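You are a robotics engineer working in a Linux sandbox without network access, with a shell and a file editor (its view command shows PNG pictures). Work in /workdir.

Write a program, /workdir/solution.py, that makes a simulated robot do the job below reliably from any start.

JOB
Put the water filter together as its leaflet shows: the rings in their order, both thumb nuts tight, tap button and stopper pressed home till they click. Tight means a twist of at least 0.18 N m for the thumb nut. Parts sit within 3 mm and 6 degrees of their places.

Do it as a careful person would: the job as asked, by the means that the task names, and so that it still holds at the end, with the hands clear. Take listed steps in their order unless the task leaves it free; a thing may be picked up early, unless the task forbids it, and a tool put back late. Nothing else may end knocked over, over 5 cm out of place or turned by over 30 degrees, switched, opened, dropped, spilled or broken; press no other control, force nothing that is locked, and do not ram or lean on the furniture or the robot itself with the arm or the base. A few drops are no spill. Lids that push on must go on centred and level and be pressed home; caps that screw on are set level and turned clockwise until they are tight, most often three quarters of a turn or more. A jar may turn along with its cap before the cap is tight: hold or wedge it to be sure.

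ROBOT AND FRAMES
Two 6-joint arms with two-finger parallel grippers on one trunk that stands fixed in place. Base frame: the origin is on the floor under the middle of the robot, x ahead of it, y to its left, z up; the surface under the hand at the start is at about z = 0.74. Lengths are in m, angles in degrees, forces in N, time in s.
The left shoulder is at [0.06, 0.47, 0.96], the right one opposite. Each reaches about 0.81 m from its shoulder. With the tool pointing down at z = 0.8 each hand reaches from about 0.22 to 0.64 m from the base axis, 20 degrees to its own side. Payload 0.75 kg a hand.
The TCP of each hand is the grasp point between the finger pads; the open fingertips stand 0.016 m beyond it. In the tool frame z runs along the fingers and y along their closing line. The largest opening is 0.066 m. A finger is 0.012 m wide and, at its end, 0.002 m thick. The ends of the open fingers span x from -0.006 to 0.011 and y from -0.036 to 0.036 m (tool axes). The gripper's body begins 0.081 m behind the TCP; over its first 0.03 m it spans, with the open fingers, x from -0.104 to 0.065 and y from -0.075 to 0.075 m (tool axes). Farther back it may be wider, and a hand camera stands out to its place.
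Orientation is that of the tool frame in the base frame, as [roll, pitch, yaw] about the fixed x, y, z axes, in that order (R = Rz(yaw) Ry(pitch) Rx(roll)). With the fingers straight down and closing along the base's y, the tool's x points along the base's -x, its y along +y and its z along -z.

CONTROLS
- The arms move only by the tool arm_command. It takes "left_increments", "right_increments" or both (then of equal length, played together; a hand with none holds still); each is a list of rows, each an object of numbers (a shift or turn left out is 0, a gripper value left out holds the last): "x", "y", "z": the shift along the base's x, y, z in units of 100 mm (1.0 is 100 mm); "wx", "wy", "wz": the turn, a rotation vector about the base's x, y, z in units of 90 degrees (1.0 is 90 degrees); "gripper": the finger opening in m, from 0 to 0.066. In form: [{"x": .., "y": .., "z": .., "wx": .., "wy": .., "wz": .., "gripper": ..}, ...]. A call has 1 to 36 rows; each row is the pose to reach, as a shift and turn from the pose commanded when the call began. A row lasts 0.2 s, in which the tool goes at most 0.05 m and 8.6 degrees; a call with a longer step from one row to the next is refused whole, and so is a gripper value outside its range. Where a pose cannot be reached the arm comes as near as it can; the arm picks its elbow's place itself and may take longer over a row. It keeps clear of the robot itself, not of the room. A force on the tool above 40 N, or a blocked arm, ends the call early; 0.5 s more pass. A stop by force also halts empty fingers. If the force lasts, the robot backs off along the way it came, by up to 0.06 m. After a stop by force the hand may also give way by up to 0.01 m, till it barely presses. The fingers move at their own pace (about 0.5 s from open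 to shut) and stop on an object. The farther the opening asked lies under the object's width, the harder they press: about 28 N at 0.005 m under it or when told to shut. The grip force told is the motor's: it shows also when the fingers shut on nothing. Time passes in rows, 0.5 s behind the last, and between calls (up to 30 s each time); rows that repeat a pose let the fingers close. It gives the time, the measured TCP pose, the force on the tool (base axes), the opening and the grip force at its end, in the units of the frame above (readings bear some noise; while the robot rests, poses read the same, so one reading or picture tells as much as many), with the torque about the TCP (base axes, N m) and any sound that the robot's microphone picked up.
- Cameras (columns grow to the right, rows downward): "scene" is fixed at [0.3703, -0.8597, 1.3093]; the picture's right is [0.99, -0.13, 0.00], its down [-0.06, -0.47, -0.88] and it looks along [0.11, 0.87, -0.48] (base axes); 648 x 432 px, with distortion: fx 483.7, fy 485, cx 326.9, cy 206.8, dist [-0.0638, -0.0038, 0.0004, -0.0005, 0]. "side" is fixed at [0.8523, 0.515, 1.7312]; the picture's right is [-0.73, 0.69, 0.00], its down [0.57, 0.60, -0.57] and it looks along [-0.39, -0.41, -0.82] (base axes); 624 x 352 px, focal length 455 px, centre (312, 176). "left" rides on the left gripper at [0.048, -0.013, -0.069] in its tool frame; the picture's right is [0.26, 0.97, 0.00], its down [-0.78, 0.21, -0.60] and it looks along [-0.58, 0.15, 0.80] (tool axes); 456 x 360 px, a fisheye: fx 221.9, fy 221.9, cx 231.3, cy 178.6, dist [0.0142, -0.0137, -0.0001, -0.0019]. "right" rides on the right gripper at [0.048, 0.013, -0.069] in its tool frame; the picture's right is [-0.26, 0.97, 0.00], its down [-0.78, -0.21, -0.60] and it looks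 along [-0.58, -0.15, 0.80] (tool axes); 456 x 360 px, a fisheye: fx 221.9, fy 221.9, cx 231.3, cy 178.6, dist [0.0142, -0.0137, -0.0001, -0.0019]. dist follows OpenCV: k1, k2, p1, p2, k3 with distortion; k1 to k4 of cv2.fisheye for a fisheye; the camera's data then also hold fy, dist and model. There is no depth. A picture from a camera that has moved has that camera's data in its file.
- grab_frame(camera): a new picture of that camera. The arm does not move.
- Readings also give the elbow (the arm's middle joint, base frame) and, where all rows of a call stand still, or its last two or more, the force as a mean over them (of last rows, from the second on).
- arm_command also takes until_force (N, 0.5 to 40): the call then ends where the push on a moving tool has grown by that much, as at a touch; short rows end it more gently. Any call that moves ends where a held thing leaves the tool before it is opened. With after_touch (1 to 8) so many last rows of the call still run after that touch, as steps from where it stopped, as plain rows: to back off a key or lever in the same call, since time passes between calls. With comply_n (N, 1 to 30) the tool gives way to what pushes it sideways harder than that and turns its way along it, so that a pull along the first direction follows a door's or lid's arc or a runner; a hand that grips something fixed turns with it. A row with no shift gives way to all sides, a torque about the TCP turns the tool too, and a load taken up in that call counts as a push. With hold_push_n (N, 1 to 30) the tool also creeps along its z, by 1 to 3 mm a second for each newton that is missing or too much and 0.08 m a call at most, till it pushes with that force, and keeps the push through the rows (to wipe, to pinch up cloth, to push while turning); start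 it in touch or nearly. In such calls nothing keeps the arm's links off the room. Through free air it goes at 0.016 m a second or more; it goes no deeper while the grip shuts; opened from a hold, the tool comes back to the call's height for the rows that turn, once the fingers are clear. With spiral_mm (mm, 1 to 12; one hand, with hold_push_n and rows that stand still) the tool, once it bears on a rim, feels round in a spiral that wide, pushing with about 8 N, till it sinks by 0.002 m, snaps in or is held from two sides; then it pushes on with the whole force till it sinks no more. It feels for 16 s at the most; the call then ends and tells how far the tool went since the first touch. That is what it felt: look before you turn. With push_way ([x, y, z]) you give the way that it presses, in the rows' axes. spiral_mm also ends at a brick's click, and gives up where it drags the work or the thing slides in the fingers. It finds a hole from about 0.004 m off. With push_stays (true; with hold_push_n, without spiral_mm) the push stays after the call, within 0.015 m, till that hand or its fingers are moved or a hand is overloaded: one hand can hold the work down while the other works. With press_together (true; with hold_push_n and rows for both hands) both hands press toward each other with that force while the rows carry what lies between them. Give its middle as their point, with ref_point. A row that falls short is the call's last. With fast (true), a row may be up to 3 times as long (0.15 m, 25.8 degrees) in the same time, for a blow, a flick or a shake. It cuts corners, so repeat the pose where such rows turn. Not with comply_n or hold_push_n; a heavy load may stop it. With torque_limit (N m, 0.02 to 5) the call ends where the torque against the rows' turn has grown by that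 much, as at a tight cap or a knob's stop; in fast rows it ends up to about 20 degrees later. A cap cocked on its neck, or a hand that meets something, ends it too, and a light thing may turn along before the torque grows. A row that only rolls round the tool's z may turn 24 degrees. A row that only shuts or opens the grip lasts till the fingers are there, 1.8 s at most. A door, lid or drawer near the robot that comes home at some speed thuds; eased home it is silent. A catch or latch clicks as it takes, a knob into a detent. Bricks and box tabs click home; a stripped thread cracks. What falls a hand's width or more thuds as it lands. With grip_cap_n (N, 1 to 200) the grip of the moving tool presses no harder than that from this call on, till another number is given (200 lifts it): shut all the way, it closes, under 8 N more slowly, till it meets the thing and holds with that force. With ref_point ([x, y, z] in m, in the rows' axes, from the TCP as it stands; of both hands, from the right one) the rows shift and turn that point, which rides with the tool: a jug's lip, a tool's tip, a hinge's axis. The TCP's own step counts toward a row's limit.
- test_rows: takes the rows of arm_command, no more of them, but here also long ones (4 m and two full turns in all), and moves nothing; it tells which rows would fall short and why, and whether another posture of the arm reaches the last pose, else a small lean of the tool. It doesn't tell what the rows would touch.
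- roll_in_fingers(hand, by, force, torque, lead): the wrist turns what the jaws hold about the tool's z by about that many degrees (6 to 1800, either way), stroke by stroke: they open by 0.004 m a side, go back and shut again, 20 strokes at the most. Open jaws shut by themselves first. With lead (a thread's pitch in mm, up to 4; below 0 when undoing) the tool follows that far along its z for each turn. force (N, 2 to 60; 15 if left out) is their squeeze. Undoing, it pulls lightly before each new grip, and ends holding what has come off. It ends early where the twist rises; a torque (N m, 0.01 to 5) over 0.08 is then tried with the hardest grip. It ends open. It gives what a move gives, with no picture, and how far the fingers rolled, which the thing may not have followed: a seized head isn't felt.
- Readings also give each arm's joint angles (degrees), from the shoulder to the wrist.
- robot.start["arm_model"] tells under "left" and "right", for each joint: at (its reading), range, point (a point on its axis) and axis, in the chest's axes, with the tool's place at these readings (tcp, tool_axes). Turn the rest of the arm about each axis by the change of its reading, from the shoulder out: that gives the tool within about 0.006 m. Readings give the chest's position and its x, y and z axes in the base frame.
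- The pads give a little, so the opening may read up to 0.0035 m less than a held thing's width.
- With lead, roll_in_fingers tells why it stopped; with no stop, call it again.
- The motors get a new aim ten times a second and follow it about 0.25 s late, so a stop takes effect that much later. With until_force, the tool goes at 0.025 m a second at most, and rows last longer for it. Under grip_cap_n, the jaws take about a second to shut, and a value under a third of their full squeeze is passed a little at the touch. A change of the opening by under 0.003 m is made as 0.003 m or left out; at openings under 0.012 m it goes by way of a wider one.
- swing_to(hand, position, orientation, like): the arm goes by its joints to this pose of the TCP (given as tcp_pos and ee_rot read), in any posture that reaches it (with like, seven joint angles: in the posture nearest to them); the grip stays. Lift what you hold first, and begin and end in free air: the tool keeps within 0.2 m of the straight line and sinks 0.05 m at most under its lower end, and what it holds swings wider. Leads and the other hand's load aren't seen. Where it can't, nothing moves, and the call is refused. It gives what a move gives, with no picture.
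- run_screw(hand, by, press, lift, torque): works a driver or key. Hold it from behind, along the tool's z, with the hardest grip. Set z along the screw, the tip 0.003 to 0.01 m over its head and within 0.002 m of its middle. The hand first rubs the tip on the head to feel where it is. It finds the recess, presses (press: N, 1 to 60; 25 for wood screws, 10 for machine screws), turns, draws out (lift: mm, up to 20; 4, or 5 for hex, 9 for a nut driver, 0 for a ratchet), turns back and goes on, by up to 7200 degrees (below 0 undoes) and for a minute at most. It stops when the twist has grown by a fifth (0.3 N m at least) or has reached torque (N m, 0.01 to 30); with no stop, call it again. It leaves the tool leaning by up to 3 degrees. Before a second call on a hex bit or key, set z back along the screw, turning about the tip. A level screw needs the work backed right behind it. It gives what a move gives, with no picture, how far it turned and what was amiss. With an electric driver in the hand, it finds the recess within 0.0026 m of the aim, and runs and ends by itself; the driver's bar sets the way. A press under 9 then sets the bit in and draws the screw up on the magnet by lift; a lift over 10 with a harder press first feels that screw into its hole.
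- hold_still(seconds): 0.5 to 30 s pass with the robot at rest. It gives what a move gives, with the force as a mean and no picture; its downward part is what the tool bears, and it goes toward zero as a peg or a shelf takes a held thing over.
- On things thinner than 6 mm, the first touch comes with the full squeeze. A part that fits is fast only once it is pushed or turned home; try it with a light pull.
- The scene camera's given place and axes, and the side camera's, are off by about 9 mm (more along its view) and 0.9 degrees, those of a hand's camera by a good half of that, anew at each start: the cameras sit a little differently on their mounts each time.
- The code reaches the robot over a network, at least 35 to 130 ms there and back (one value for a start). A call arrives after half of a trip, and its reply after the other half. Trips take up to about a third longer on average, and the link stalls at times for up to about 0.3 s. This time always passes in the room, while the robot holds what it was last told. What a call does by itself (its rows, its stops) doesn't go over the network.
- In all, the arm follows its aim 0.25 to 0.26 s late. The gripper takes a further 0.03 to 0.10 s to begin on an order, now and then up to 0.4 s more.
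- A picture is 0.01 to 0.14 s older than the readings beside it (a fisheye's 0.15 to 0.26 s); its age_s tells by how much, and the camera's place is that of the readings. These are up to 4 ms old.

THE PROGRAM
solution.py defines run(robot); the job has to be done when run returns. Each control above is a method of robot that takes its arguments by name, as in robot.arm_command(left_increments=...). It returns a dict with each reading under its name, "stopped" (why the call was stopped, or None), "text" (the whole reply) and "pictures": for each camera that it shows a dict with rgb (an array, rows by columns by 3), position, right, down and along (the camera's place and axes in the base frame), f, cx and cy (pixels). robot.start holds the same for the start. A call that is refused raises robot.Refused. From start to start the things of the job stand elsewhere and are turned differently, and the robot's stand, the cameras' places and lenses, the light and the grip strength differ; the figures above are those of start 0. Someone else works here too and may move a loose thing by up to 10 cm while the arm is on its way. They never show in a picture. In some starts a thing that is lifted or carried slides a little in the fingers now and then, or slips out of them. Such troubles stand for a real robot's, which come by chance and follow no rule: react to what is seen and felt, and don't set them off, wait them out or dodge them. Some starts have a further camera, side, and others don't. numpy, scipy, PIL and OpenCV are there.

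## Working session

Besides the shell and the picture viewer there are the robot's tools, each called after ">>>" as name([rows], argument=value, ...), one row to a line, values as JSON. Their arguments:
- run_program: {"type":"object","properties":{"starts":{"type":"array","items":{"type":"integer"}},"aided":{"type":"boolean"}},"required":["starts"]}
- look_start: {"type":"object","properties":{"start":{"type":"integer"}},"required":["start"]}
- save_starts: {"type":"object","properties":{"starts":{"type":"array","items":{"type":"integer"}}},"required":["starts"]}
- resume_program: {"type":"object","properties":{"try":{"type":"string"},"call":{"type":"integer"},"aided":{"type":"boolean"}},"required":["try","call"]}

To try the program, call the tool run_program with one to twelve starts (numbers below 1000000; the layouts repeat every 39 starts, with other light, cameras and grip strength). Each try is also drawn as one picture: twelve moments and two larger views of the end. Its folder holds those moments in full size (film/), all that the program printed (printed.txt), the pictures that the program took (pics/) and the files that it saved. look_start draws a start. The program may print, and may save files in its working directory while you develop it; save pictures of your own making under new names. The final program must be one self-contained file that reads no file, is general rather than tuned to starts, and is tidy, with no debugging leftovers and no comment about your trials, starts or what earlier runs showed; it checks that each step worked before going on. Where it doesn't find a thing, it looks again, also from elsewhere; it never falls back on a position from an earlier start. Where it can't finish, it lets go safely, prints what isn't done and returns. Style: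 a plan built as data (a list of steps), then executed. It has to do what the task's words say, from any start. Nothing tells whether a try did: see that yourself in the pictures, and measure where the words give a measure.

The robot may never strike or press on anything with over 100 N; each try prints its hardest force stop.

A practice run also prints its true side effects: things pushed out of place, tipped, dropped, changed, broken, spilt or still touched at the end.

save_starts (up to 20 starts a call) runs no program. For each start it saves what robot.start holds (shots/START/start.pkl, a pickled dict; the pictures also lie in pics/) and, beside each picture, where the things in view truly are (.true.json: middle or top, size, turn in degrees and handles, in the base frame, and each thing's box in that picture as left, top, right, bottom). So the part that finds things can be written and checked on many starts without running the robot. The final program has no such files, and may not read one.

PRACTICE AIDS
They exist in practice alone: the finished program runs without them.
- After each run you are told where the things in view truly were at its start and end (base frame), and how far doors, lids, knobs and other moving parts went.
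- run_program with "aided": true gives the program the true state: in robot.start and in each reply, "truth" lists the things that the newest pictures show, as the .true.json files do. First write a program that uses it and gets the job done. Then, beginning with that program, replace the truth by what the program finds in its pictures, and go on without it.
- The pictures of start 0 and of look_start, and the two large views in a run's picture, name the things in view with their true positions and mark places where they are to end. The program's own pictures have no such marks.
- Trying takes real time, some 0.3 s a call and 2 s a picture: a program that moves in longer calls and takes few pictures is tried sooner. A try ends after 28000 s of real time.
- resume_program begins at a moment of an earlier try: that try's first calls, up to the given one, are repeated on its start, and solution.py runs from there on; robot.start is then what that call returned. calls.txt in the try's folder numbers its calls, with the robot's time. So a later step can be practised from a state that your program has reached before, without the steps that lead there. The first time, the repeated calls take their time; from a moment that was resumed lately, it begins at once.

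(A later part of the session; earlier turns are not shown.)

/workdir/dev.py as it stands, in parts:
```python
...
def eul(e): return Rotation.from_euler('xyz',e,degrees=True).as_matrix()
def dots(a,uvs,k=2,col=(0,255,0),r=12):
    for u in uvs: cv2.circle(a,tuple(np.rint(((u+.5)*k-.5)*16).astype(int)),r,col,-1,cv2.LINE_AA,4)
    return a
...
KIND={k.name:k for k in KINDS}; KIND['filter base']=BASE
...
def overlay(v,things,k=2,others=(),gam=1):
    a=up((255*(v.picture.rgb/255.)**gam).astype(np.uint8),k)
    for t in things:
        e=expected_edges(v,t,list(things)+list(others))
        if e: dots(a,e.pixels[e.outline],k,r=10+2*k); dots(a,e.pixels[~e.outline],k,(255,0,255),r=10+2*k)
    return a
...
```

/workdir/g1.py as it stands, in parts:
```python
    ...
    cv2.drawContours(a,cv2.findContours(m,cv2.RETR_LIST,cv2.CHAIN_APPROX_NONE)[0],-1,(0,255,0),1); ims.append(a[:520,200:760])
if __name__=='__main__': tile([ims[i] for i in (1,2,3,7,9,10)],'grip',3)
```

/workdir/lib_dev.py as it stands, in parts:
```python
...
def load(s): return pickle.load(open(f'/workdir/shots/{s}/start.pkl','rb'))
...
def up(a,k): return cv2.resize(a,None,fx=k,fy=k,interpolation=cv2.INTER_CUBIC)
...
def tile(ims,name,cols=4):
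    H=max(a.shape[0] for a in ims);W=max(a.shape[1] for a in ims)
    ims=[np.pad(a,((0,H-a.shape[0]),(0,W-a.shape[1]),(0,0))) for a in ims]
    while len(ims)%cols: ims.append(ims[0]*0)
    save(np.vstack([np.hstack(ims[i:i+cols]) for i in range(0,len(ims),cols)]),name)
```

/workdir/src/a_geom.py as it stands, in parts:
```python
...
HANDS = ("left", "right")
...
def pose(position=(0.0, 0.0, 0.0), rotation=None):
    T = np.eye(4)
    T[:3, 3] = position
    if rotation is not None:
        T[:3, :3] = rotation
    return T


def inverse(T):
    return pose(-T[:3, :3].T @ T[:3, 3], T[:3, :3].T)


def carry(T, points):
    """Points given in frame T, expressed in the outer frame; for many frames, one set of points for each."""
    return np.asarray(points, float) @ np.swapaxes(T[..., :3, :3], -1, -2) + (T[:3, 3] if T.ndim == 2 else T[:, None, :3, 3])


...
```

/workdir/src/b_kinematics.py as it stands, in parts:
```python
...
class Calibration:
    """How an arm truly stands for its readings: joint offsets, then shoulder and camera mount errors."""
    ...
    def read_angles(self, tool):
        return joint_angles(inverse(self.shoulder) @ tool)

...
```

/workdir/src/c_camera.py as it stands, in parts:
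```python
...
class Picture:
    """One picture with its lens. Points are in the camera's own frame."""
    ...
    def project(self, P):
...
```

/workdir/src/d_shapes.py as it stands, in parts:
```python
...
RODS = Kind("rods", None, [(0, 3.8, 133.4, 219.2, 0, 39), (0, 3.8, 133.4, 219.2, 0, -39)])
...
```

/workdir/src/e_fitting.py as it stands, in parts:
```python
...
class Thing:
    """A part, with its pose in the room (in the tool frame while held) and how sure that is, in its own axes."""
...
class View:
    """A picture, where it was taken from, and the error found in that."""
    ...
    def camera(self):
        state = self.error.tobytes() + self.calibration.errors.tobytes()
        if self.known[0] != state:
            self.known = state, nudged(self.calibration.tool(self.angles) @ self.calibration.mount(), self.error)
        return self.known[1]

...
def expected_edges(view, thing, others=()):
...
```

```bash
cd /workdir; cut -c1-190 runs/034_start0/out.txt | head -150
```

```text
survey [1 0s] 
  search [66 168s] base tap button rubber seat mineral ring carbon ring sand ring ceramic candle thumb nut upper tank tank lid filler stopper
prepare [66 168s] 
fit [66 168s] fit the tap button 0
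  search [66 168s] 
  rec 0.6484 tap button[343.1, 307.6, 759.3]t5
  =inspect tap button[343.1, 307.6, 759.3]t5 from tap button[342.1, 307.3, 761.0]t0  
  =plan_move left lean1 c0.5 ->FINAL  
  pick [71 204s] tap button[343.1, 307.6, 759.3]t5 left lean1 c0.5 ->FINAL
    =see_in_hand  [ 2.7  1.1 12.9] ax[-6.4  0.2] a0.64 op26.6 
  line_up [79 222s] left fit the tap button 0
    =see_in_hand  [ 3.   1.1 12.5] ax[-6.1  1.5] a0.68 op26.6 
    =track 0.6114 [437.3  94.9] 177.6 cam[-0.5  0.2 -0.3  0.1 -0.1 -0.2] 
    =see_in_hand  [ 3.4  1.2 12.1] ax[-5.2  2.2] a0.60 op26.6 
    =track 0.5551 [437.9  95. ] 177.6 cam[-0.5 -0.2 -0.2 -0.  -0.1 -0.1] 
    =see_in_hand  [ 3.2  1.2 12.6] ax[-5.9  2.3] a0.63 op26.6 
    =track 0.6232 [437.7  95.5] 177.7 cam[-0.4 -0.1 -0.2  0.  -0.1  0. ] 
  =lower -0.001054  
  =check  1 miss[0.1 0.  0. ] a0.61  
press [94 248s] press the tap button 0
  !! 99 snap None
  =lower 0.007798  
fit [102 261s] fit a rubber seat 39
  search [102 261s] 
  rec 0.8584 rubber seat[273.8, -223.7, 756.5]t0
  =inspect rubber seat[273.8, -223.7, 756.5]t0 from rubber seat[273.1, -224.1, 756.5]t0 true[-2.8, 0.7, -0.5]t0 
  =plan_move right lean30 c1.6 ->FINAL  
  pick [107 274s] rubber seat[273.8, -223.7, 756.5]t0 right lean30 c1.6 ->FINAL
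    =see_in_hand  [ 5.4 -0.1 18.9] ax[-28.5  -1. ] a0.79 op53.1 
  line_up [115 292s] right fit a rubber seat 39
    =see_in_hand  [ 5.7 -0.2 18.7] ax[-28.9  -0.9] a0.85 op53.1 
    =track 0.5872 [438.9  95.6] 178.4 cam[-0.2  1.4 -0.9 -0.2 -0.2 -0.3] 
    =see_in_hand  [ 5.7 -0.2 18.7] ax[-28.9  -0.7] a0.85 op53.1 
    =track 0.5849 [439.6  96. ] 179.4 cam[-0.8  1.7 -0.6 -0.3 -0.3 -0. ] 
    =see_in_hand  [ 5.7 -0.2 18.7] ax[-28.9  -0.7] a0.85 op53.1 
    =track 0.6528 [439.   96.3] 179.7 cam[-0.8  1.6 -0.3 -0.2 -0.1  0.1] 
  =lower 0.0005313  
  =check  1 miss[-1.9 -1.1  0. ] a0.89 true[-1.9, -0.2, -0.4]t0 
fit [142 345s] fit a rubber seat -39
  search [142 345s] 
  rec 0.8151 rubber seat[261.9, 379.3, 756.5]t0
  =inspect rubber seat[261.9, 379.3, 756.5]t0 from rubber seat[260.6, 378.2, 756.5]t0 true[0.1, -0.3, -0.5]t0 
  =plan_move left lean0 c1.2 ->FINAL  
  pick [147 361s] rubber seat[261.9, 379.3, 756.5]t0 left lean0 c1.2 ->FINAL
    =see_in_hand  [ 2.1  0.9 17.7] ax[2.7 0.9] a0.78 op52.6 
  line_up [153 373s] left fit a rubber seat -39
    =see_in_hand  [ 2.3  1.  18.5] ax[7.6 2. ] a0.72 op52.6 
    =track 0.3459 [438.3  96.2] 179.7 cam[ 0.6 -0.7  1.7  0.2  0.1  0. ] 
    =see_in_hand  [ 2.3  1.1 19.1] ax[9.  2.3] a0.70 op52.6 
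    =track 0.3848 [437.8  96. ] 179.7 cam[ 0.3 -0.9  1.9  0.3  0.1  0. ] 
  =lower 0.003442  
  =check  1 miss[1.  0.3 0. ] a0.88 true[-1.0, -0.3, -0.4]t0 
fit [171 408s] fit a mineral ring 39
  search [171 408s] 
  rec 0.9076 mineral ring[455.7, -324.0, 761.0]t0
  =inspect mineral ring[455.7, -324.0, 761.0]t0 from mineral ring[455.1, -323.2, 761.0]t0 true[-2.7, 1.0, -0.0]t0 
  =plan_move right lean36 c1.2 ->FINAL  
  pick [176 423s] mineral ring[455.7, -324.0, 761.0]t0 right lean36 c1.2 ->FINAL
    =see_in_hand  [ 3.8  0.3 11.6] ax[-35.8   0. ] a0.80 op38.9 
  line_up [182 437s] right fit a mineral ring 39
    =see_in_hand  [5.6 1.5 8.8] ax[-53.8  -1.9] a0.42 op38.9 
    =track 0.5289 [438.7  97.7] 178.7 cam[ 0.4  1.2 -0.7 -0.3  0.3 -0.2] 
    =see_in_hand  [ 7.5  0.3 15.8] ax[-36.4  -0.3] a0.91 op38.9 
    =track 0.6889 [438.  97.] 178.4 cam[ 1.1 -0.   0.4 -0.1  0.2  0.3] 
    =see_in_hand  [ 7.8  0.3 15.6] ax[-36.5  -0.1] a0.81 op38.9 
    =track 0.5709 [438.5  97.2] 178.2 cam[ 0.4  1.8 -0.7 -0.2  0.1 -0.2] 
    =see_in_hand  [ 7.7  0.2 15.7] ax[-36.5  -0.1] a0.88 op38.9 
    =track 0.5347 [438.9  97.5] 178.3 cam[ 0.3  0.7  0.2 -0.3  0.1  0.1] 
  =lower 0.001921  
  =check  1 miss[-0.9 -0.2  0. ] a0.87 true[-1.8, -1.4, -0.0]t0 
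fit [210 489s] fit a mineral ring -39
  search [210 489s] 
  rec 0.8219 mineral ring[235.1, 287.0, 759.8]t36
  =inspect mineral ring[235.1, 287.0, 759.8]t36 from mineral ring[234.7, 286.3, 759.7]t38 true[-0.1, -0.0, -0.8]t36 
  =plan_move left lean15 c0.2 ->FINAL  
  pick [215 504s] mineral ring[235.1, 287.0, 759.8]t36 left lean15 c0.2 ->FINAL
    =see_in_hand  [ 1.4  0.4 12.8] ax[41.5  0.8] a0.68 op39.0 
  line_up [223 518s] left fit a mineral ring -39
    =see_in_hand  [ 1.6  0.4 12. ] ax[43.4 -0.1] a0.73 op39.0 
    =track 0.4985 [439.1 101.2] 178.5 cam[-1.5 -2.1  5.3 -0.3 -0.   0.1] 
    =see_in_hand  [ 1.5  0.4 12. ] ax[42.9 -0.8] a0.73 op39.0 
    =track 0.4548 [440.2 103.7] 178.6 cam[-1.3 -1.   5.2 -0.8 -0.6  0.2] 
    =see_in_hand  [ 1.5  0.3 12. ] ax[42.8 -0.8] a0.74 op39.0 
    =track 0.4419 [440.9 105. ] 178.8 cam[-1.4  0.1  5.  -0.9 -0.5  0.1] 
  =lower 0.07196  
  line_up [240 552s] left fit a mineral ring -39
    =see_in_hand  [ 1.6  0.3 11.9] ax[43.2 -0.3] a0.74 op39.0 
    =track 0.4419 [441.3 105.8] 178.9 cam[-1.4  0.5  4.7 -0.8 -0.4  0. ] 
    =see_in_hand  [ 1.5  0.3 11.9] ax[42.6 -1.5] a0.73 op38.9 
    =track 0.4394 [441.3 106.4] 178.6 cam[-1.5  1.1  4.  -0.8 -0.1 -0.2] 
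  =lower 0.07294  
  line_up [251 569s] left fit a mineral ring -39
    =see_in_hand  [ 1.6  0.2 11.9] ax[42.8 -0.7] a0.74 op38.9 
    =track 0.4424 [441.2 106.8] 178.6 cam[-1.5  1.   4.8 -0.8 -0.2 -0.1] 
    =see_in_hand  [ 1.5  0.2 12. ] ax[42.6 -0.8] a0.75 op38.9 
    =track 0.391 [441.1 105.7] 178.4 cam[-0.1  1.1 -1.  -0.2 -0.2 -0.2] 
    =see_in_hand  [ 1.5  0.1 11.8] ax[42.2 -2. ] a0.69 op38.9 
    =track 0.4673 [442.  105.7] 178.3 cam[-1.3  0.9  4.3 -0.9 -0.7  0.1] 
    =see_in_hand  [ 1.4  0.3 12.1] ax[42.8 -0.9] a0.74 op38.9 
    =track 0.4407 [441.8 105.8] 178.5 cam[-1.7  1.1  4.8 -0.8 -0.5  0.1] 
  =lower 0.07181  
  line_up [268 596s] left fit a mineral ring -39
    =see_in_hand  [ 1.6  0.3 12. ] ax[43.1 -0.5] a0.74 op38.9 
    =track 0.4083 [441. 106.] 178.7 cam[-1.3  1.   3.4 -0.6 -0.  -0.1] 
    =see_in_hand  [ 1.5  0.2 11.9] ax[42.3 -0.8] a0.73 op38.9 
    =track 0.427 [441.5 106. ] 178.7 cam[-1.4  1.1  4.3 -0.9 -0.5  0. ] 
    =see_in_hand  [ 1.5  0.3 12. ] ax[42.8 -0.6] a0.74 op38.9 
    =track 0.4293 [440.4 106. ] 178.8 cam[-1.6  1.4  4.2 -0.6  0.  -0.1] 
  =lower 0.07281  
  line_up [282 618s] left fit a mineral ring -39
    =see_in_hand  [ 1.5  0.3 12. ] ax[43.  -0.6] a0.76 op38.9 
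    =track 0.4743 [440.1 106.2] 179.0 cam[-1.4  1.1  4.7 -0.7  0.1 -0.1] 
    =see_in_hand  [ 1.5  0.2 11.9] ax[42.7 -1.1] a0.75 op38.9 
    =track 0.4631 [439.9 105.8] 179.5 cam[-1.2  1.2  4.7 -0.7 -0.3  0.2] 
    =see_in_hand  [ 1.5  0.2 12. ] ax[42.8 -0.8] a0.75 op38.9 
    =track 0.433 [440.4 106. ] 179.5 cam[-1.3  1.   4.8 -0.8 -0.3  0. ] 
  =lower 0.07218  
  line_up [298 644s] left fit a mineral ring -39
    =see_in_hand  [ 1.5  0.3 12. ] ax[43.  -0.6] a0.75 op38.9 
    =track 0.4506 [440.8 106.5] 179.4 cam[-1.6  0.9  5.2 -0.9 -0.2 -0.1] 
    =see_in_hand  [ 1.6  0.3 12. ] ax[43.3 -0.3] a0.74 op38.9 
    =track 0.3786 [440.1 105.2] 179.3 cam[-0.4  1.2 -0.3 -0.  -0.  -0.1] 
    =see_in_hand  [ 1.5  0.2 12. ] ax[42.6 -1.3] a0.72 op38.9 
    =track 0.3603 [439.2 104.7] 179.3 cam[-0.8  0.9  1.6 -0.   0.2 -0.1] 
    =see_in_hand  [ 1.5  0.2 12. ] ax[42.6 -0.9] a0.76 op38.9 
    =track 0.3639 [438.7 104.8] 179.1 cam[-1.1  1.4  5.5 -0.7  0.2 -0. ] 
    XX line_up Trouble the mineral ring cannot be put down as it lies in the fingers
recover [320 684s] 
  set_down [322 686s] left
    XX set_down Trouble no clear way for the left arm
recover [322 686s] 
  set_down [324 690s] left
    XX set_down Trouble no clear way for the left arm
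recover [324 690s] 
  set_down [326 693s] left
    XX set_down Trouble no clear way for the left arm
recover [326 693s] 
  set_down [328 696s] left
    XX set_down Trouble no clear way for the left arm
recover [328 696s] 
  set_down [330 699s] left
    !! 331 None stopped in row 11 (left hand): the force on the tool passed its limit at 41 N (the readings are from after the stop); the commanded pose is now the measured one
    XX set_down Stopped the left arm was stopped: stopped in row 11 (left hand): the force on the tool passed its limit at 41 N (the readings are from after the stop); the commanded pose is 
turned [] cpu 75.86
```

```bash
cd /workdir; cut -c1-170 runs/034_start20/out.txt | head -170; ls runs/034_start0 runs/034_start20
```

```text
survey [1 0s] 
  rec 0.6058 mineral ring[306.6, 116.4, 761.0]t0
  =inspect mineral ring[306.6, 116.4, 761.0]t0 from mineral ring[306.2, 115.6, 761.0]t0 true[-0.6, 1.6, -0.0]t0 
  rec 0.5217 sand ring[338.5, 209.2, 761.0]t0
  =inspect sand ring[338.5, 209.2, 761.0]t0 from sand ring[338.3, 208.2, 761.0]t0 true[-0.5, 0.8, -0.0]t0 
  search [75 195s] base tap button rubber seat mineral ring carbon ring sand ring ceramic candle thumb nut upper tank tank lid filler stopper
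prepare [75 195s] 
fit [75 195s] fit the tap button 0
  search [75 195s] 
  rec 0.7107 tap button[488.1, 81.7, 758.3]t5
  =inspect tap button[488.1, 81.7, 758.3]t5 from tap button[486.2, 81.1, 761.0]t0  
  =plan_move left lean15 c1.5 ->FINAL  
  pick [81 233s] tap button[488.1, 81.7, 758.3]t5 left lean15 c1.5 ->FINAL
    =see_in_hand  [ 2.9  1.  11.4] ax[-18.9   0.5] a0.71 op26.2 
  line_up [91 260s] left fit the tap button 0
    =see_in_hand  [ 2.9  0.6 11.2] ax[-20.   -1.1] a0.74 op26.2 
    =track 0.6188 [542.8 -41.2] -179.0 cam[-0.3  0.8 -0.6  0.  -0.  -0.2] 
    =see_in_hand  [ 2.8  0.7 11.7] ax[-20.4  -1.8] a0.76 op26.2 
    =track 0.5094 [543.  -41.6] -179.0 cam[-0.7  1.  -0.4 -0.1 -0.1 -0.3] 
  =lower 0.0004132  
  =check  1 miss[ 0.8 -0.1  0. ] a0.60  
press [104 283s] press the tap button 0
  =lower 0.011  
  !! 115 snap None
fit [118 316s] fit a rubber seat 39
  search [118 316s] 
  rec 0.7761 rubber seat[321.5, -412.9, 756.5]t0
  =inspect rubber seat[321.5, -412.9, 756.5]t0 from rubber seat[321.0, -412.1, 756.5]t0 true[-0.5, 2.9, -0.5]t0 
  =plan_move right lean24 c1.5 ->FINAL  
  pick [122 326s] rubber seat[321.5, -412.9, 756.5]t0 right lean24 c1.5 ->FINAL
    =see_in_hand  [ 4.8 -0.6 20.2] ax[-22.4   0.1] a0.81 op52.8 
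  line_up [130 343s] right fit a rubber seat 39
    =see_in_hand  [ 4.4 -0.7 20.4] ax[-21.7  -0.3] a0.87 op52.4 
    =track 0.4852 [544.3 -42. ] -178.7 cam[-0.2  0.9 -1.2 -0.1 -0.2 -0.5] 
    =see_in_hand  [ 4.5 -0.7 20.4] ax[-21.7  -0.3] a0.86 op52.4 
    =track 0.5241 [545.3 -41.5] -178.2 cam[-0.8  1.  -0.8 -0.2 -0.2 -0.2] 
    =see_in_hand  [ 4.5 -0.6 20.3] ax[-21.8  -0.3] a0.86 op52.4 
    =track 0.5253 [545.8 -41.3] -177.9 cam[-0.8  1.1 -0.4 -0.3 -0.2 -0.3] 
  =lower -0.0002255  
  =check  1 miss[-1.1 -0.2  0. ] a0.87 true[-3.1, 2.5, -0.4]t0 
fit [152 383s] fit a rubber seat -39
  search [152 383s] 
  rec 0.8391 rubber seat[352.3, -36.1, 756.5]t0
  =inspect rubber seat[352.3, -36.1, 756.5]t0 from rubber seat[352.4, -36.7, 756.5]t0 true[-0.3, 1.1, -0.5]t0 
  =plan_move left lean42 c1.4 ->FINAL  
  pick [157 400s] rubber seat[352.3, -36.1, 756.5]t0 left lean42 c1.4 ->FINAL
    =see_in_hand  [ 9.   1.1 18.8] ax[-41.4  -1.1] a0.91 op52.8 
  line_up [165 417s] left fit a rubber seat -39
    =see_in_hand  [ 9.6  1.  18.3] ax[-41.8  -1. ] a0.89 op52.8 
    =track 0.502 [544.6 -41.5] -178.6 cam[ 0.7  1.3 -0.  -0.2  0.3 -0.6] 
    =see_in_hand  [ 9.6  1.1 18.2] ax[-41.6  -0.9] a0.89 op52.8 
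    =track 0.4825 [543.8 -41.9] -178.8 cam[-0.   1.5 -0.1 -0.3  0.2 -0.7] 
  =lower 0.06074  
  line_up [176 438s] left fit a rubber seat -39
    =see_in_hand  [ 9.7  1.  18.1] ax[-40.9  -0.8] a0.88 op52.8 
    =track 0.5109 [545.1 -44.4] -179.5 cam[-0.1  2.6 -1.4 -0.3  0.2 -0.7] 
    =see_in_hand  [ 9.6  1.2 18.4] ax[-40.5  -0.9] a0.88 op52.8 
    =track 0.5176 [545.  -45.2] -179.7 cam[-0.6  2.4 -0.4 -0.4  0.1 -0.6] 
  =lower 0.08503  
  line_up [189 459s] left fit a rubber seat -39
    =see_in_hand  [10.3  0.9 17.6] ax[-57.6   0.2] a0.90 op52.8 
    =track 0.5423 [544.8 -45.6] -179.4 cam[-1.3  0.6  1.1 -0.6 -0.1 -0.8] 
    =see_in_hand  [10.5  0.9 17.7] ax[-57.7   0.4] a0.88 op52.8 
    =track 0.6393 [544.3 -43.4] -179.1 cam[-0.3  1.1  2.  -0.4 -0.2  0.6] 
    =see_in_hand  [10.5  1.  17.6] ax[-57.6   0.5] a0.88 op52.4 
    =track 0.6316 [544.8 -43.9] -179.2 cam[ 0.2  1.9  0.6 -0.4 -0.1  0.5] 
    =see_in_hand  [10.5  0.9 17.6] ax[-57.5   0.5] a0.87 op52.4 
    =track 0.5878 [545.3 -44.4] -179.2 cam[ 0.3  2.3  0.5 -0.4 -0.1  0.6] 
    =see_in_hand  [10.5  1.  17.6] ax[-57.6   0.5] a0.86 op52.4 
    =track 0.6532 [545.5 -44.1] -179.2 cam[ 0.3  2.1  1.  -0.5 -0.1  0.6] 
    =see_in_hand  [10.5  1.  17.7] ax[-57.5   0.5] a0.87 op52.4 
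    =track 0.614 [545.6 -44.1] -179.1 cam[ 0.5  2.   0.8 -0.5 -0.1  0.7] 
  =lower 0.002558  
  =check  1 miss[ 0.  -1.1  0. ] a0.89 true[-3.0, 5.3, -0.4]t0 
fit [226 522s] fit a mineral ring 39
  search [226 522s] 
  rec 0.8656 mineral ring[369.4, -314.2, 761.0]t0
  =inspect mineral ring[369.4, -314.2, 761.0]t0 from mineral ring[370.3, -314.3, 761.1]t0 true[0.6, 2.2, -0.0]t0 
  =plan_move right lean30 c1.3 ->FINAL  
  pick [231 535s] mineral ring[369.4, -314.2, 761.0]t0 right lean30 c1.3 ->FINAL
    =see_in_hand  [ 2.8  0.  11.8] ax[-29.6   0.3] a0.89 op38.8 
  line_up [239 553s] right fit a mineral ring 39
    =see_in_hand  [ 3.2  0.1 11.4] ax[-30.    0.5] a0.89 op38.8 
    =track 0.5811 [544.7 -42.4] -179.4 cam[-1.7 -0.3  0.9 -0.1 -0.1  0.1] 
    =see_in_hand  [ 3.1  0.  11.6] ax[-29.9   0.6] a0.90 op38.8 
    =track 0.529 [545.4 -41.4] -178.7 cam[-1.1  0.7 -0.  -0.2 -0.2 -0.1] 
    =see_in_hand  [ 3.1  0.  11.6] ax[-29.9   0.5] a0.90 op38.8 
    =track 0.5811 [546.  -41.3] -178.1 cam[-1.1  1.6 -0.4 -0.4 -0.1 -0.5] 
  =lower 0.07305  
  line_up [257 587s] right fit a mineral ring 39
    =see_in_hand  [ 3.3  0.1 11.4] ax[-30.1   0.5] a0.87 op38.8 
    =track 0.5738 [546.3 -40.7] -177.9 cam[-0.8  1.5 -0.5 -0.3 -0.1 -0.2] 
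    =see_in_hand  [ 3.1 -0.  11.6] ax[-29.9   0.6] a0.90 op38.8 
    =track 0.5857 [546.3 -40.7] -177.8 cam[-0.9  1.4  0.  -0.4 -0.  -0.4] 
    =see_in_hand  [ 3.1  0.  11.6] ax[-29.9   0.5] a0.90 op38.8 
    =track 0.5187 [546.8 -40. ] -177.6 cam[-0.6  0.9  0.4 -0.5  0.  -0.2] 
    =see_in_hand  [ 3.1 -0.  11.7] ax[-29.9   0.5] a0.90 op38.8 
    =track 0.5699 [546.8 -40.3] -177.4 cam[-0.7  1.4  0.1 -0.4 -0.  -0.5] 
  =lower 0.07475  
  line_up [279 623s] right fit a mineral ring 39
    =see_in_hand  [ 3.2  0.1 11.4] ax[-30.    0.4] a0.88 op38.8 
    =track 0.5773 [547.  -39.5] -177.4 cam[-0.6  1.1  0.2 -0.4  0.  -0.1] 
    =see_in_hand  [ 3.2  0.1 11.4] ax[-30.    0.4] a0.87 op38.8 
    =track 0.5854 [546.8 -40.1] -177.4 cam[-0.4  1.4  0.1 -0.4  0.1 -0.5] 
  =lower 0.07942  
  line_up [288 636s] right fit a mineral ring 39
    =see_in_hand  [ 3.2  0.1 11.5] ax[-30.    0.5] a0.89 op38.8 
    =track 0.592 [546.6 -39.9] -177.4 cam[-0.6  1.3 -0.1 -0.3 -0.  -0.2] 
    =see_in_hand  [ 3.3  0.1 11.4] ax[-30.1   0.5] a0.88 op38.8 
    =track 0.5561 [546.6 -39.9] -177.4 cam[-0.4  1.2  0.3 -0.5  0.1 -0.3] 
  =lower 0.0765  
  line_up [297 648s] right fit a mineral ring 39
    =see_in_hand  [ 3.2  0.1 11.5] ax[-30.    0.4] a0.89 op38.8 
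    =track 0.587 [546.8 -40.5] -177.1 cam[-0.2  1.5 -0.5 -0.3 -0.  -0.3] 
    =see_in_hand  [ 3.2  0.1 11.4] ax[-30.1   0.4] a0.89 op38.8 
    =track 0.5436 [547.1 -40.4] -177.0 cam[-0.6  0.8  0.2 -0.4  0.  -0.4] 
  =lower 0.07918  
  line_up [309 667s] right fit a mineral ring 39
    =see_in_hand  [ 3.2  0.1 11.6] ax[-30.1   0.5] a0.89 op38.8 
    =track 0.579 [546.3 -41.2] -177.0 cam[-0.6  0.6  0.4 -0.2 -0.  -0.4] 
    =see_in_hand  [ 3.2  0.1 11.6] ax[-30.1   0.5] a0.89 op38.8 
    =track 0.6203 [545.1 -43. ] -177.0 cam[-1.1 -1.6  1.8 -0.1 -0.  -0.8] 
    =see_in_hand  [ 3.1  0.  11.7] ax[-30.    0.5] a0.90 op38.8 
    =track 0.3903 [542.2 -43.3] -176.8 cam[ 0.2 -2.5  3.3 -0.1 -0.2  1.2] 
    =see_in_hand  [ 3.1 -0.  11.8] ax[-30.    0.6] a0.90 op38.8 
    =track 0.2037 [542.2 -43.3] -176.8 cam[ 0.6 -5.9  2.   0.9 -0.1  0.4] 
    XX line_up Trouble the base is not where it was
recover [338 721s] 
  set_down [340 724s] right
    =lower 0.008821  
find_base_again [347 740s] 
  =track 0.1733 [542.2 -43.3] -176.8 cam[ 2.6 -1.9  3.7  0.1  0.5  0.3] 
  =track 0.1791 [543.4 -40.7] -178.5 cam[ 0.1  0.4 -0.  -0.1  0.1  0. ] 
  XX find_base_again Trouble the filter's base is not where it was
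recover [409 878s] 
find_base_again [412 884s] 
  =track 0.1098 [543.4 -40.7] -178.5 cam[ 0.8  1.5  1.  -0.2  0.1 -0. ] 
  =track 0.1484 [543.4 -40.8] -178.9 cam[-0.  -0.1  0.   0.   0.  -0. ] 
  XX find_base_again Trouble the filter's base is not where it was
recover [474 1019s] 
find_base_again [477 1026s] 
  =track 0.1561 [543.4 -40.8] -178.9 cam[ 0. -0. -0.  0.  0. -0.] 
  =track 0.1642 [543.3 -40.8] -179.4 cam[ 0.  0.  0. -0.  0. -0.] 
  XX find_base_again Trouble the filter's base is not where it was
recover [538 1161s] 
find_base_again [541 1167s] 
  =track 0.1305 [543.3 -40.8] -179.4 cam[-0.1  0.  -0.1 -0.  -0.  -0. ] 
  =track 0.08396 [543.3 -40.7] -179.9 cam[-0.  0. -0.  0.  0.  0.] 
  XX find_base_again Trouble the filter's base is not where it was
recover [602 1296s] 
turned [] cpu 91.2
runs/034_start0:
calls.txt
film
film.png
log.pkl
out.txt
pics
printed.txt
snaps.pkl
solution.py

runs/034_start20:
calls.txt
film
film.png
log.pkl
out.txt
pics
printed.txt
snaps.pkl
solution.py
```

```bash
cd /workdir; cat lib_dev.py; python - <<'E'
import pickle
log=pickle.load(open('runs/034_start0/log.pkl','rb'))
for i,(n,k,r) in enumerate(log):
    if n=='grab_frame' and i>64:
        t=r.get('truth') or []
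        b=[o for o in t if o['name']=='filter base']
        print(i,k['camera'],b[0]['centre'] if b else None,b[0]['yaw'] if b else '',b[0]['tilt'] if b else '',end=' | ')
print()
print([o for o in log[226][2].get('truth',[]) ] if log[226][0]=='grab_frame' else [l[0] for l in log[222:230]])
E
```

```text
import pickle, json, numpy as np, cv2
from PIL import Image
def load(s): return pickle.load(open(f'/workdir/shots/{s}/start.pkl','rb'))
def truth(s):
    out=[]
    for c in ['side','scene','left','right']:
        try: t=json.load(open(f'/workdir/shots/{s}/pics/000_{c}.true.json'))['things']
        except: continue
        for o in t:
            if not any(o['name']==p['name'] and o.get('centre')==p.get('centre') for p in out): out.append(o)
    return out
def up(a,k): return cv2.resize(a,None,fx=k,fy=k,interpolation=cv2.INTER_CUBIC)
def save(a,n): Image.fromarray(a).save('/workdir/v/'+n+'.png')
import glob, os
def montage(files,name,cols=4,k=1,crop=None):
    ims=[]
    for f in files:
        a=np.array(Image.open(f).convert('RGB'))
        if crop: a=a[crop[1]:crop[3],crop[0]:crop[2]]
        a=up(a,k) if k!=1 else a.copy()
        cv2.putText(a,os.path.basename(f)[:-4],(5,18),0,0.6,(255,0,255),2); ims.append(a)
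    tile(ims,name,cols)
def tile(ims,name,cols=4):
    H=max(a.shape[0] for a in ims);W=max(a.shape[1] for a in ims)
    ims=[np.pad(a,((0,H-a.shape[0]),(0,W-a.shape[1]),(0,0))) for a in ims]
    while len(ims)%cols: ims.append(ims[0]*0)
    save(np.vstack([np.hstack(ims[i:i+cols]) for i in range(0,len(ims),cols)]),name)
65 right [0.417, 0.096, 0.861] -93.0 0 | 68 left [0.417, 0.096, 0.861] -93.0 0 | 70 left [0.417, 0.096, 0.861] -93.0 0 | 72 left [0.417, 0.096, 0.861] -93.0 0 | 78 left [0.417, 0.096, 0.861] -93.0 0 | 80 left [0.417, 0.096, 0.861] -93.0 0 | 84 left [0.417, 0.096, 0.861] -93.0 0 | 87 left [0.417, 0.096, 0.861] -93.0 0 | 93 left [0.417, 0.096, 0.861] -93.0 0 | 95 left [0.417, 0.096, 0.861] -93.0 0 | 104 right [0.417, 0.096, 0.861] -93.0 0 | 106 right [0.417, 0.096, 0.861] -93.0 0 | 108 right [0.417, 0.096, 0.861] -93.0 0 | 114 right [0.417, 0.096, 0.861] -93.0 0 | 116 right [0.417, 0.096, 0.861] -93.0 0 | 123 right [0.417, 0.096, 0.861] -93.0 0 | 130 right [0.417, 0.096, 0.861] -93.0 0 | 141 right [0.417, 0.096, 0.861] -93.0 0 | 144 left [0.417, 0.096, 0.861] -93.0 0 | 146 left [0.417, 0.096, 0.861] -93.0 0 | 148 left [0.417, 0.096, 0.861] -93.0 0 | 152 left [0.417, 0.096, 0.861] -93.0 0 | 154 left [0.417, 0.096, 0.861] -93.0 0 | 159 left [0.417, 0.096, 0.861] -93.0 0 | 170 left [0.417, 0.096, 0.861] -93.0 0 | 173 right [0.417, 0.096, 0.861] -93.0 0 | 175 right [0.417, 0.096, 0.861] -93.0 0 | 177 right [0.417, 0.096, 0.861] -93.0 0 | 181 right [0.417, 0.096, 0.861] -93.0 0 | 183 right [0.417, 0.096, 0.861] -93.0 0 | 186 right [0.417, 0.096, 0.861] -93.0 0 | 189 right [0.417, 0.096, 0.861] -93.0 0 | 199 right [0.417, 0.096, 0.861] -93.0 0 | 209 right [0.417, 0.096, 0.861] -93.0 0 | 212 left [0.417, 0.096, 0.861] -93.0 0 | 214 left [0.417, 0.096, 0.861] -93.0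 0 | 216 left [0.417, 0.096, 0.861] -93.0 0 | 222 left [0.417, 0.096, 0.861] -93.0 0 | 224 left [0.417, 0.096, 0.861] -93.0 0 | 230 left [0.417, 0.096, 0.861] -93.0 0 | 235 left [0.417, 0.096, 0.861] -93.0 0 | 241 left [0.417, 0.096, 0.861] -93.0 0 | 246 left [0.417, 0.096, 0.861] -93.0 0 | 252 left [0.417, 0.096, 0.861] -93.0 0 | 254 left [0.417, 0.096, 0.861] -93.0 0 | 257 left [0.417, 0.096, 0.861] -93.0 0 | 263 left [0.417, 0.096, 0.861] -93.0 0 | 269 left [0.417, 0.096, 0.861] -93.0 0 | 273 left [0.417, 0.096, 0.861] -93.0 0 | 277 left [0.417, 0.096, 0.861] -93.0 0 | 283 left [0.417, 0.096, 0.861] -93.0 0 | 289 left [0.417, 0.096, 0.861] -93.0 0 | 293 left [0.417, 0.096, 0.861] -93.0 0 | 299 left [0.417, 0.096, 0.861] -93.0 0 | 305 left [0.417, 0.096, 0.861] -93.0 0 | 308 left [0.417, 0.096, 0.861] -93.0 0 | 318 left [0.417, 0.095, 0.861] -93.0 0 | 
['grab_frame', 'arm_command', 'grab_frame', 'arm_command', 'arm_command', 'arm_command', 'arm_command', 'arm_command']
```

```bash
cd /workdir; cat >> dev.py <<'E'

class Run:
    def __init__(s,run):
        s.log=pickle.load(open(run+'/log.pkl','rb')); s.snaps=pickle.load(open(run+'/snaps.pkl','rb')); st=s.log[0][2]
        s.cals={h:Calibration([0.06,0.47 if h=='left' else -0.47,0.96],inverse(pose(st[h+'_tcp_pos'],eul(st[h+'_ee_rot'])))@Picture(st['pictures'][h]).read_pose) for h in HANDS}
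        s.set(len(s.log))
    def snap(s,call): return [x for x in s.snaps if x['call']<=call][-1]
    def set(s,call):
        x=s.snap(call)
        for h,e in zip(HANDS,x['errors']): s.cals[h].errors=e.copy(); s.cals[h].expected[12:]=e[12:]
        s.things=[Thing(KIND[k],p.copy(),holder=None if h is None else s.cals[HANDS[h]]) for k,p,h,b in x['things']]; s.built=[t for t,y in zip(s.things,x['things']) if y[3]]; s.board=x['board']; return s.things
    def view(s,i):
        n,k,r=s.log[i]; h=k['camera']; last=[x[2] for x in s.log[:i] if 'left_tcp_pos' in x[2]][-1]; p=dict(r['pictures'][h]); p['rgb']=cv2.imdecode(p['rgb'],1)
        v=View(Picture(p),s.cals[h],s.cals[h].read_angles(pose(last[h+'_tcp_pos'],eul(last[h+'_ee_rot']))),last[h+'_opening']); v.i=i; v.h=h; v.truth=r.get('truth'); return v
    def grabs(s,a=0,b=10**9): return [i for i,x in enumerate(s.log) if x[0]=='grab_frame' and a<=i<b]
E
cat > u1.py <<'E'
from dev import *
R=Run('runs/034_start0'); B=R.set(70)[0]; print(B.place)
ims=[]
for i in (123,159,230,246):
    T=R.set(i+1); v=R.view(i); T[0]=B
    ims.append(overlay(v,[B],2,T[1:],0.8))
tile(ims,'a',2)
E
python u1.py
```

```text
[0.44 0.1  0.75]
```

View /workdir/v/a.png

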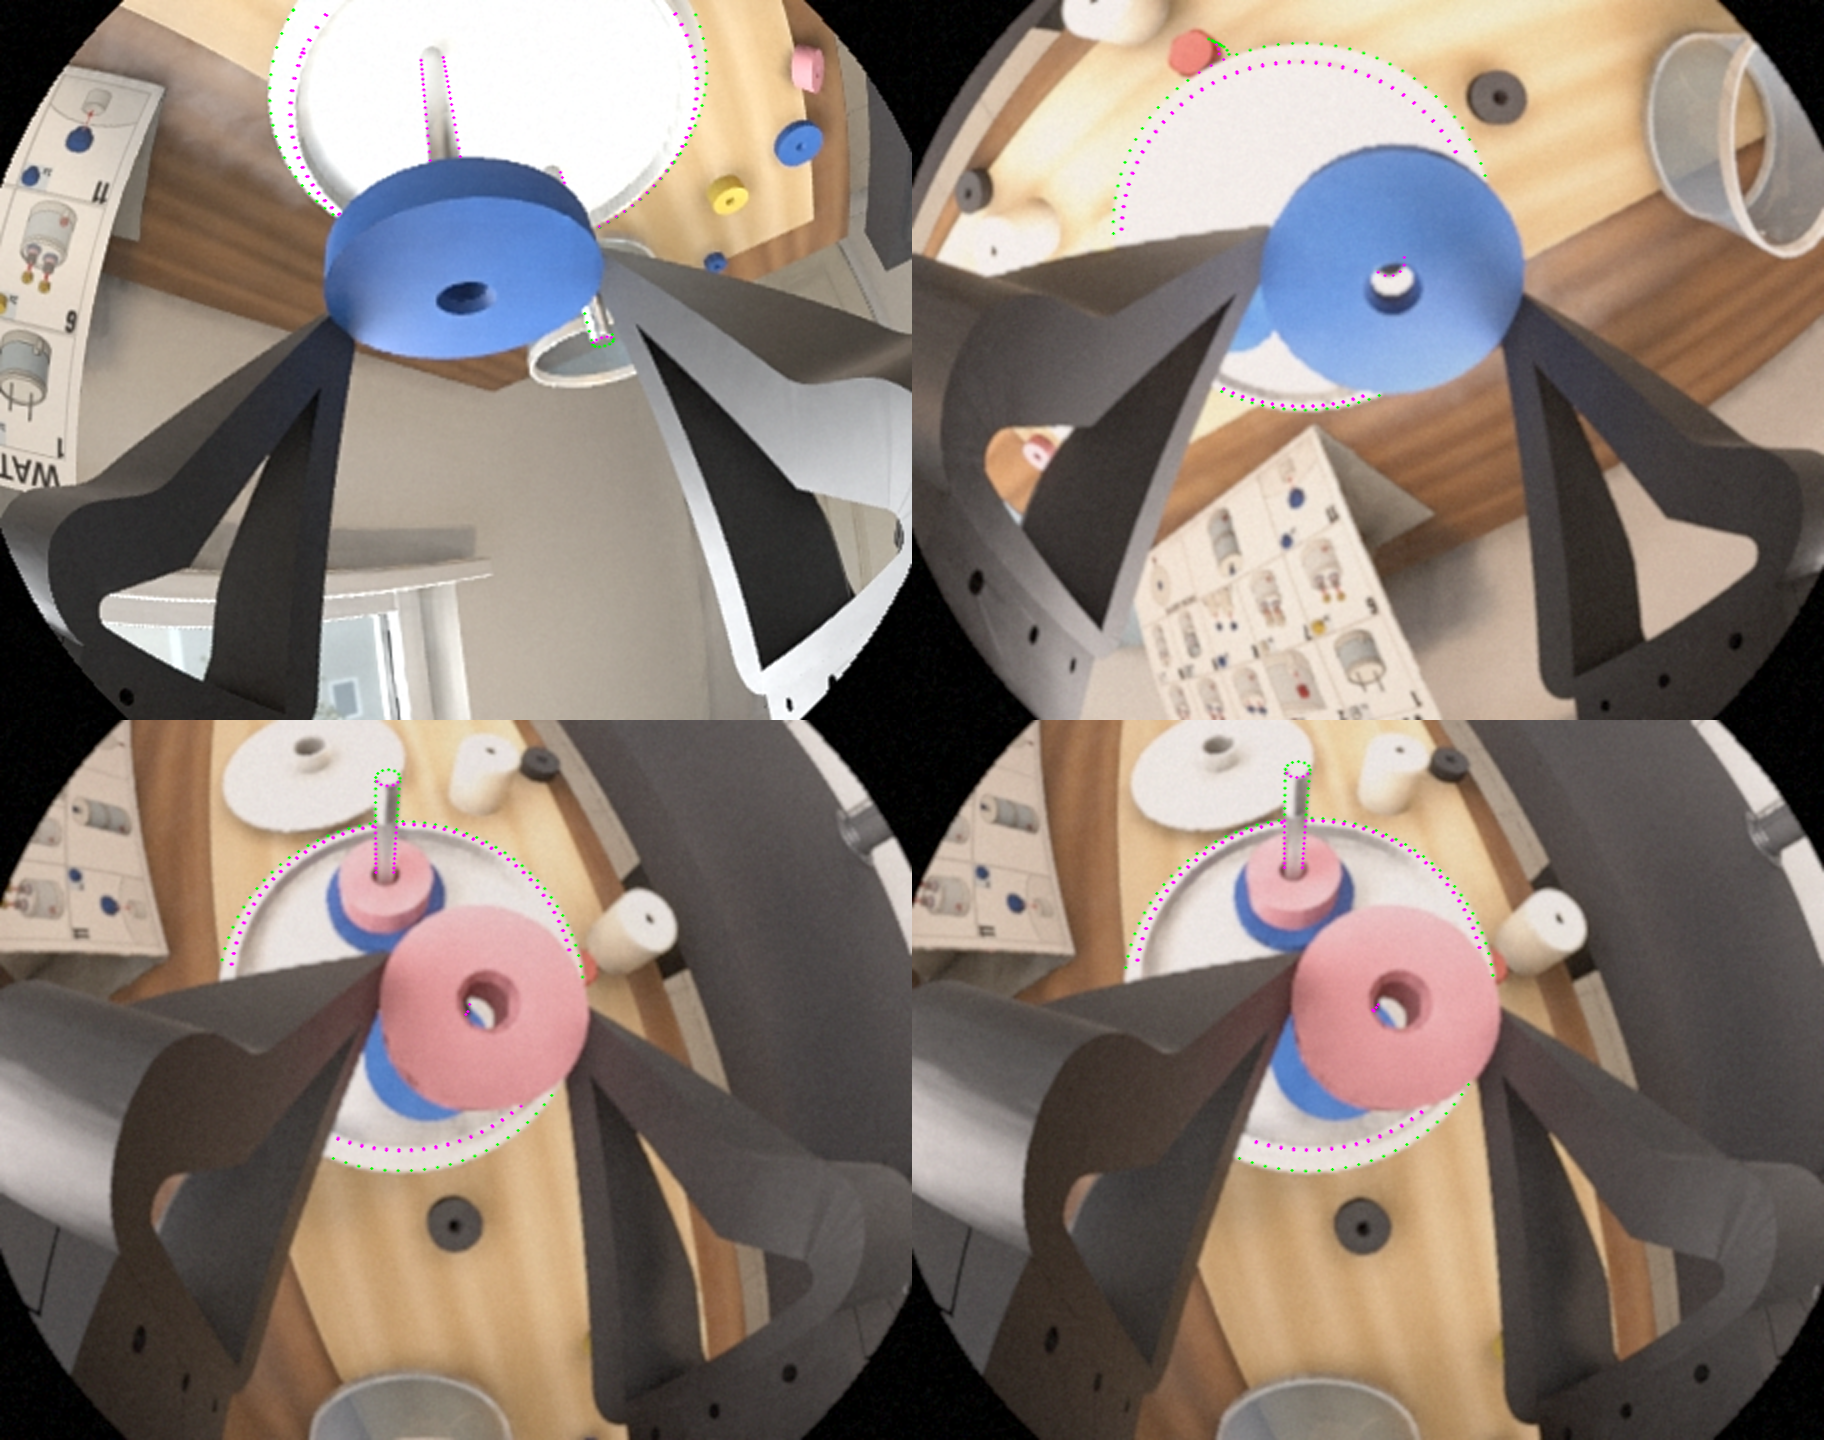

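```bash
cd /workdir; cat > u2.py <<'E'
from dev import *
def crop(v,P,things,others=(),half=40,k=5):
    u=v.picture.project(carry(inverse(v.camera()),P)); x,y=np.clip(u.astype(int)-half,0,[456-2*half,360-2*half])
    a=up(v.picture.rgb[y:y+2*half,x:x+2*half],k)
    for t in things:
        e=expected_edges(v,t,list(things)+list(others))
        if e: dots(a,e.pixels-[x,y],k,(255,0,255),r=16)
    cv2.putText(a,str(v.i),(5,18),0,0.6,(0,120,0),2); return a
if __name__=='__main__':
  ims=[]
  for run in ('034_start0','034_start20'):
    R=Run('runs/'+run); g=[i for i in R.grabs() if i<R.snaps[1]['call']][-6:] if run.endswith('t0') else R.grabs(0,68)[-6:]; B=R.set(80)[0]
    for i in g:
        v=R.view(i); ims.append(crop(v,carry(B.pose,[0,39e-3 if i%4<2 else -39e-3,0.2]),[Thing(RODS,B.pose)]))
  tile(ims,'a',4)
E
python u2.py
```

```text
(no output)
```

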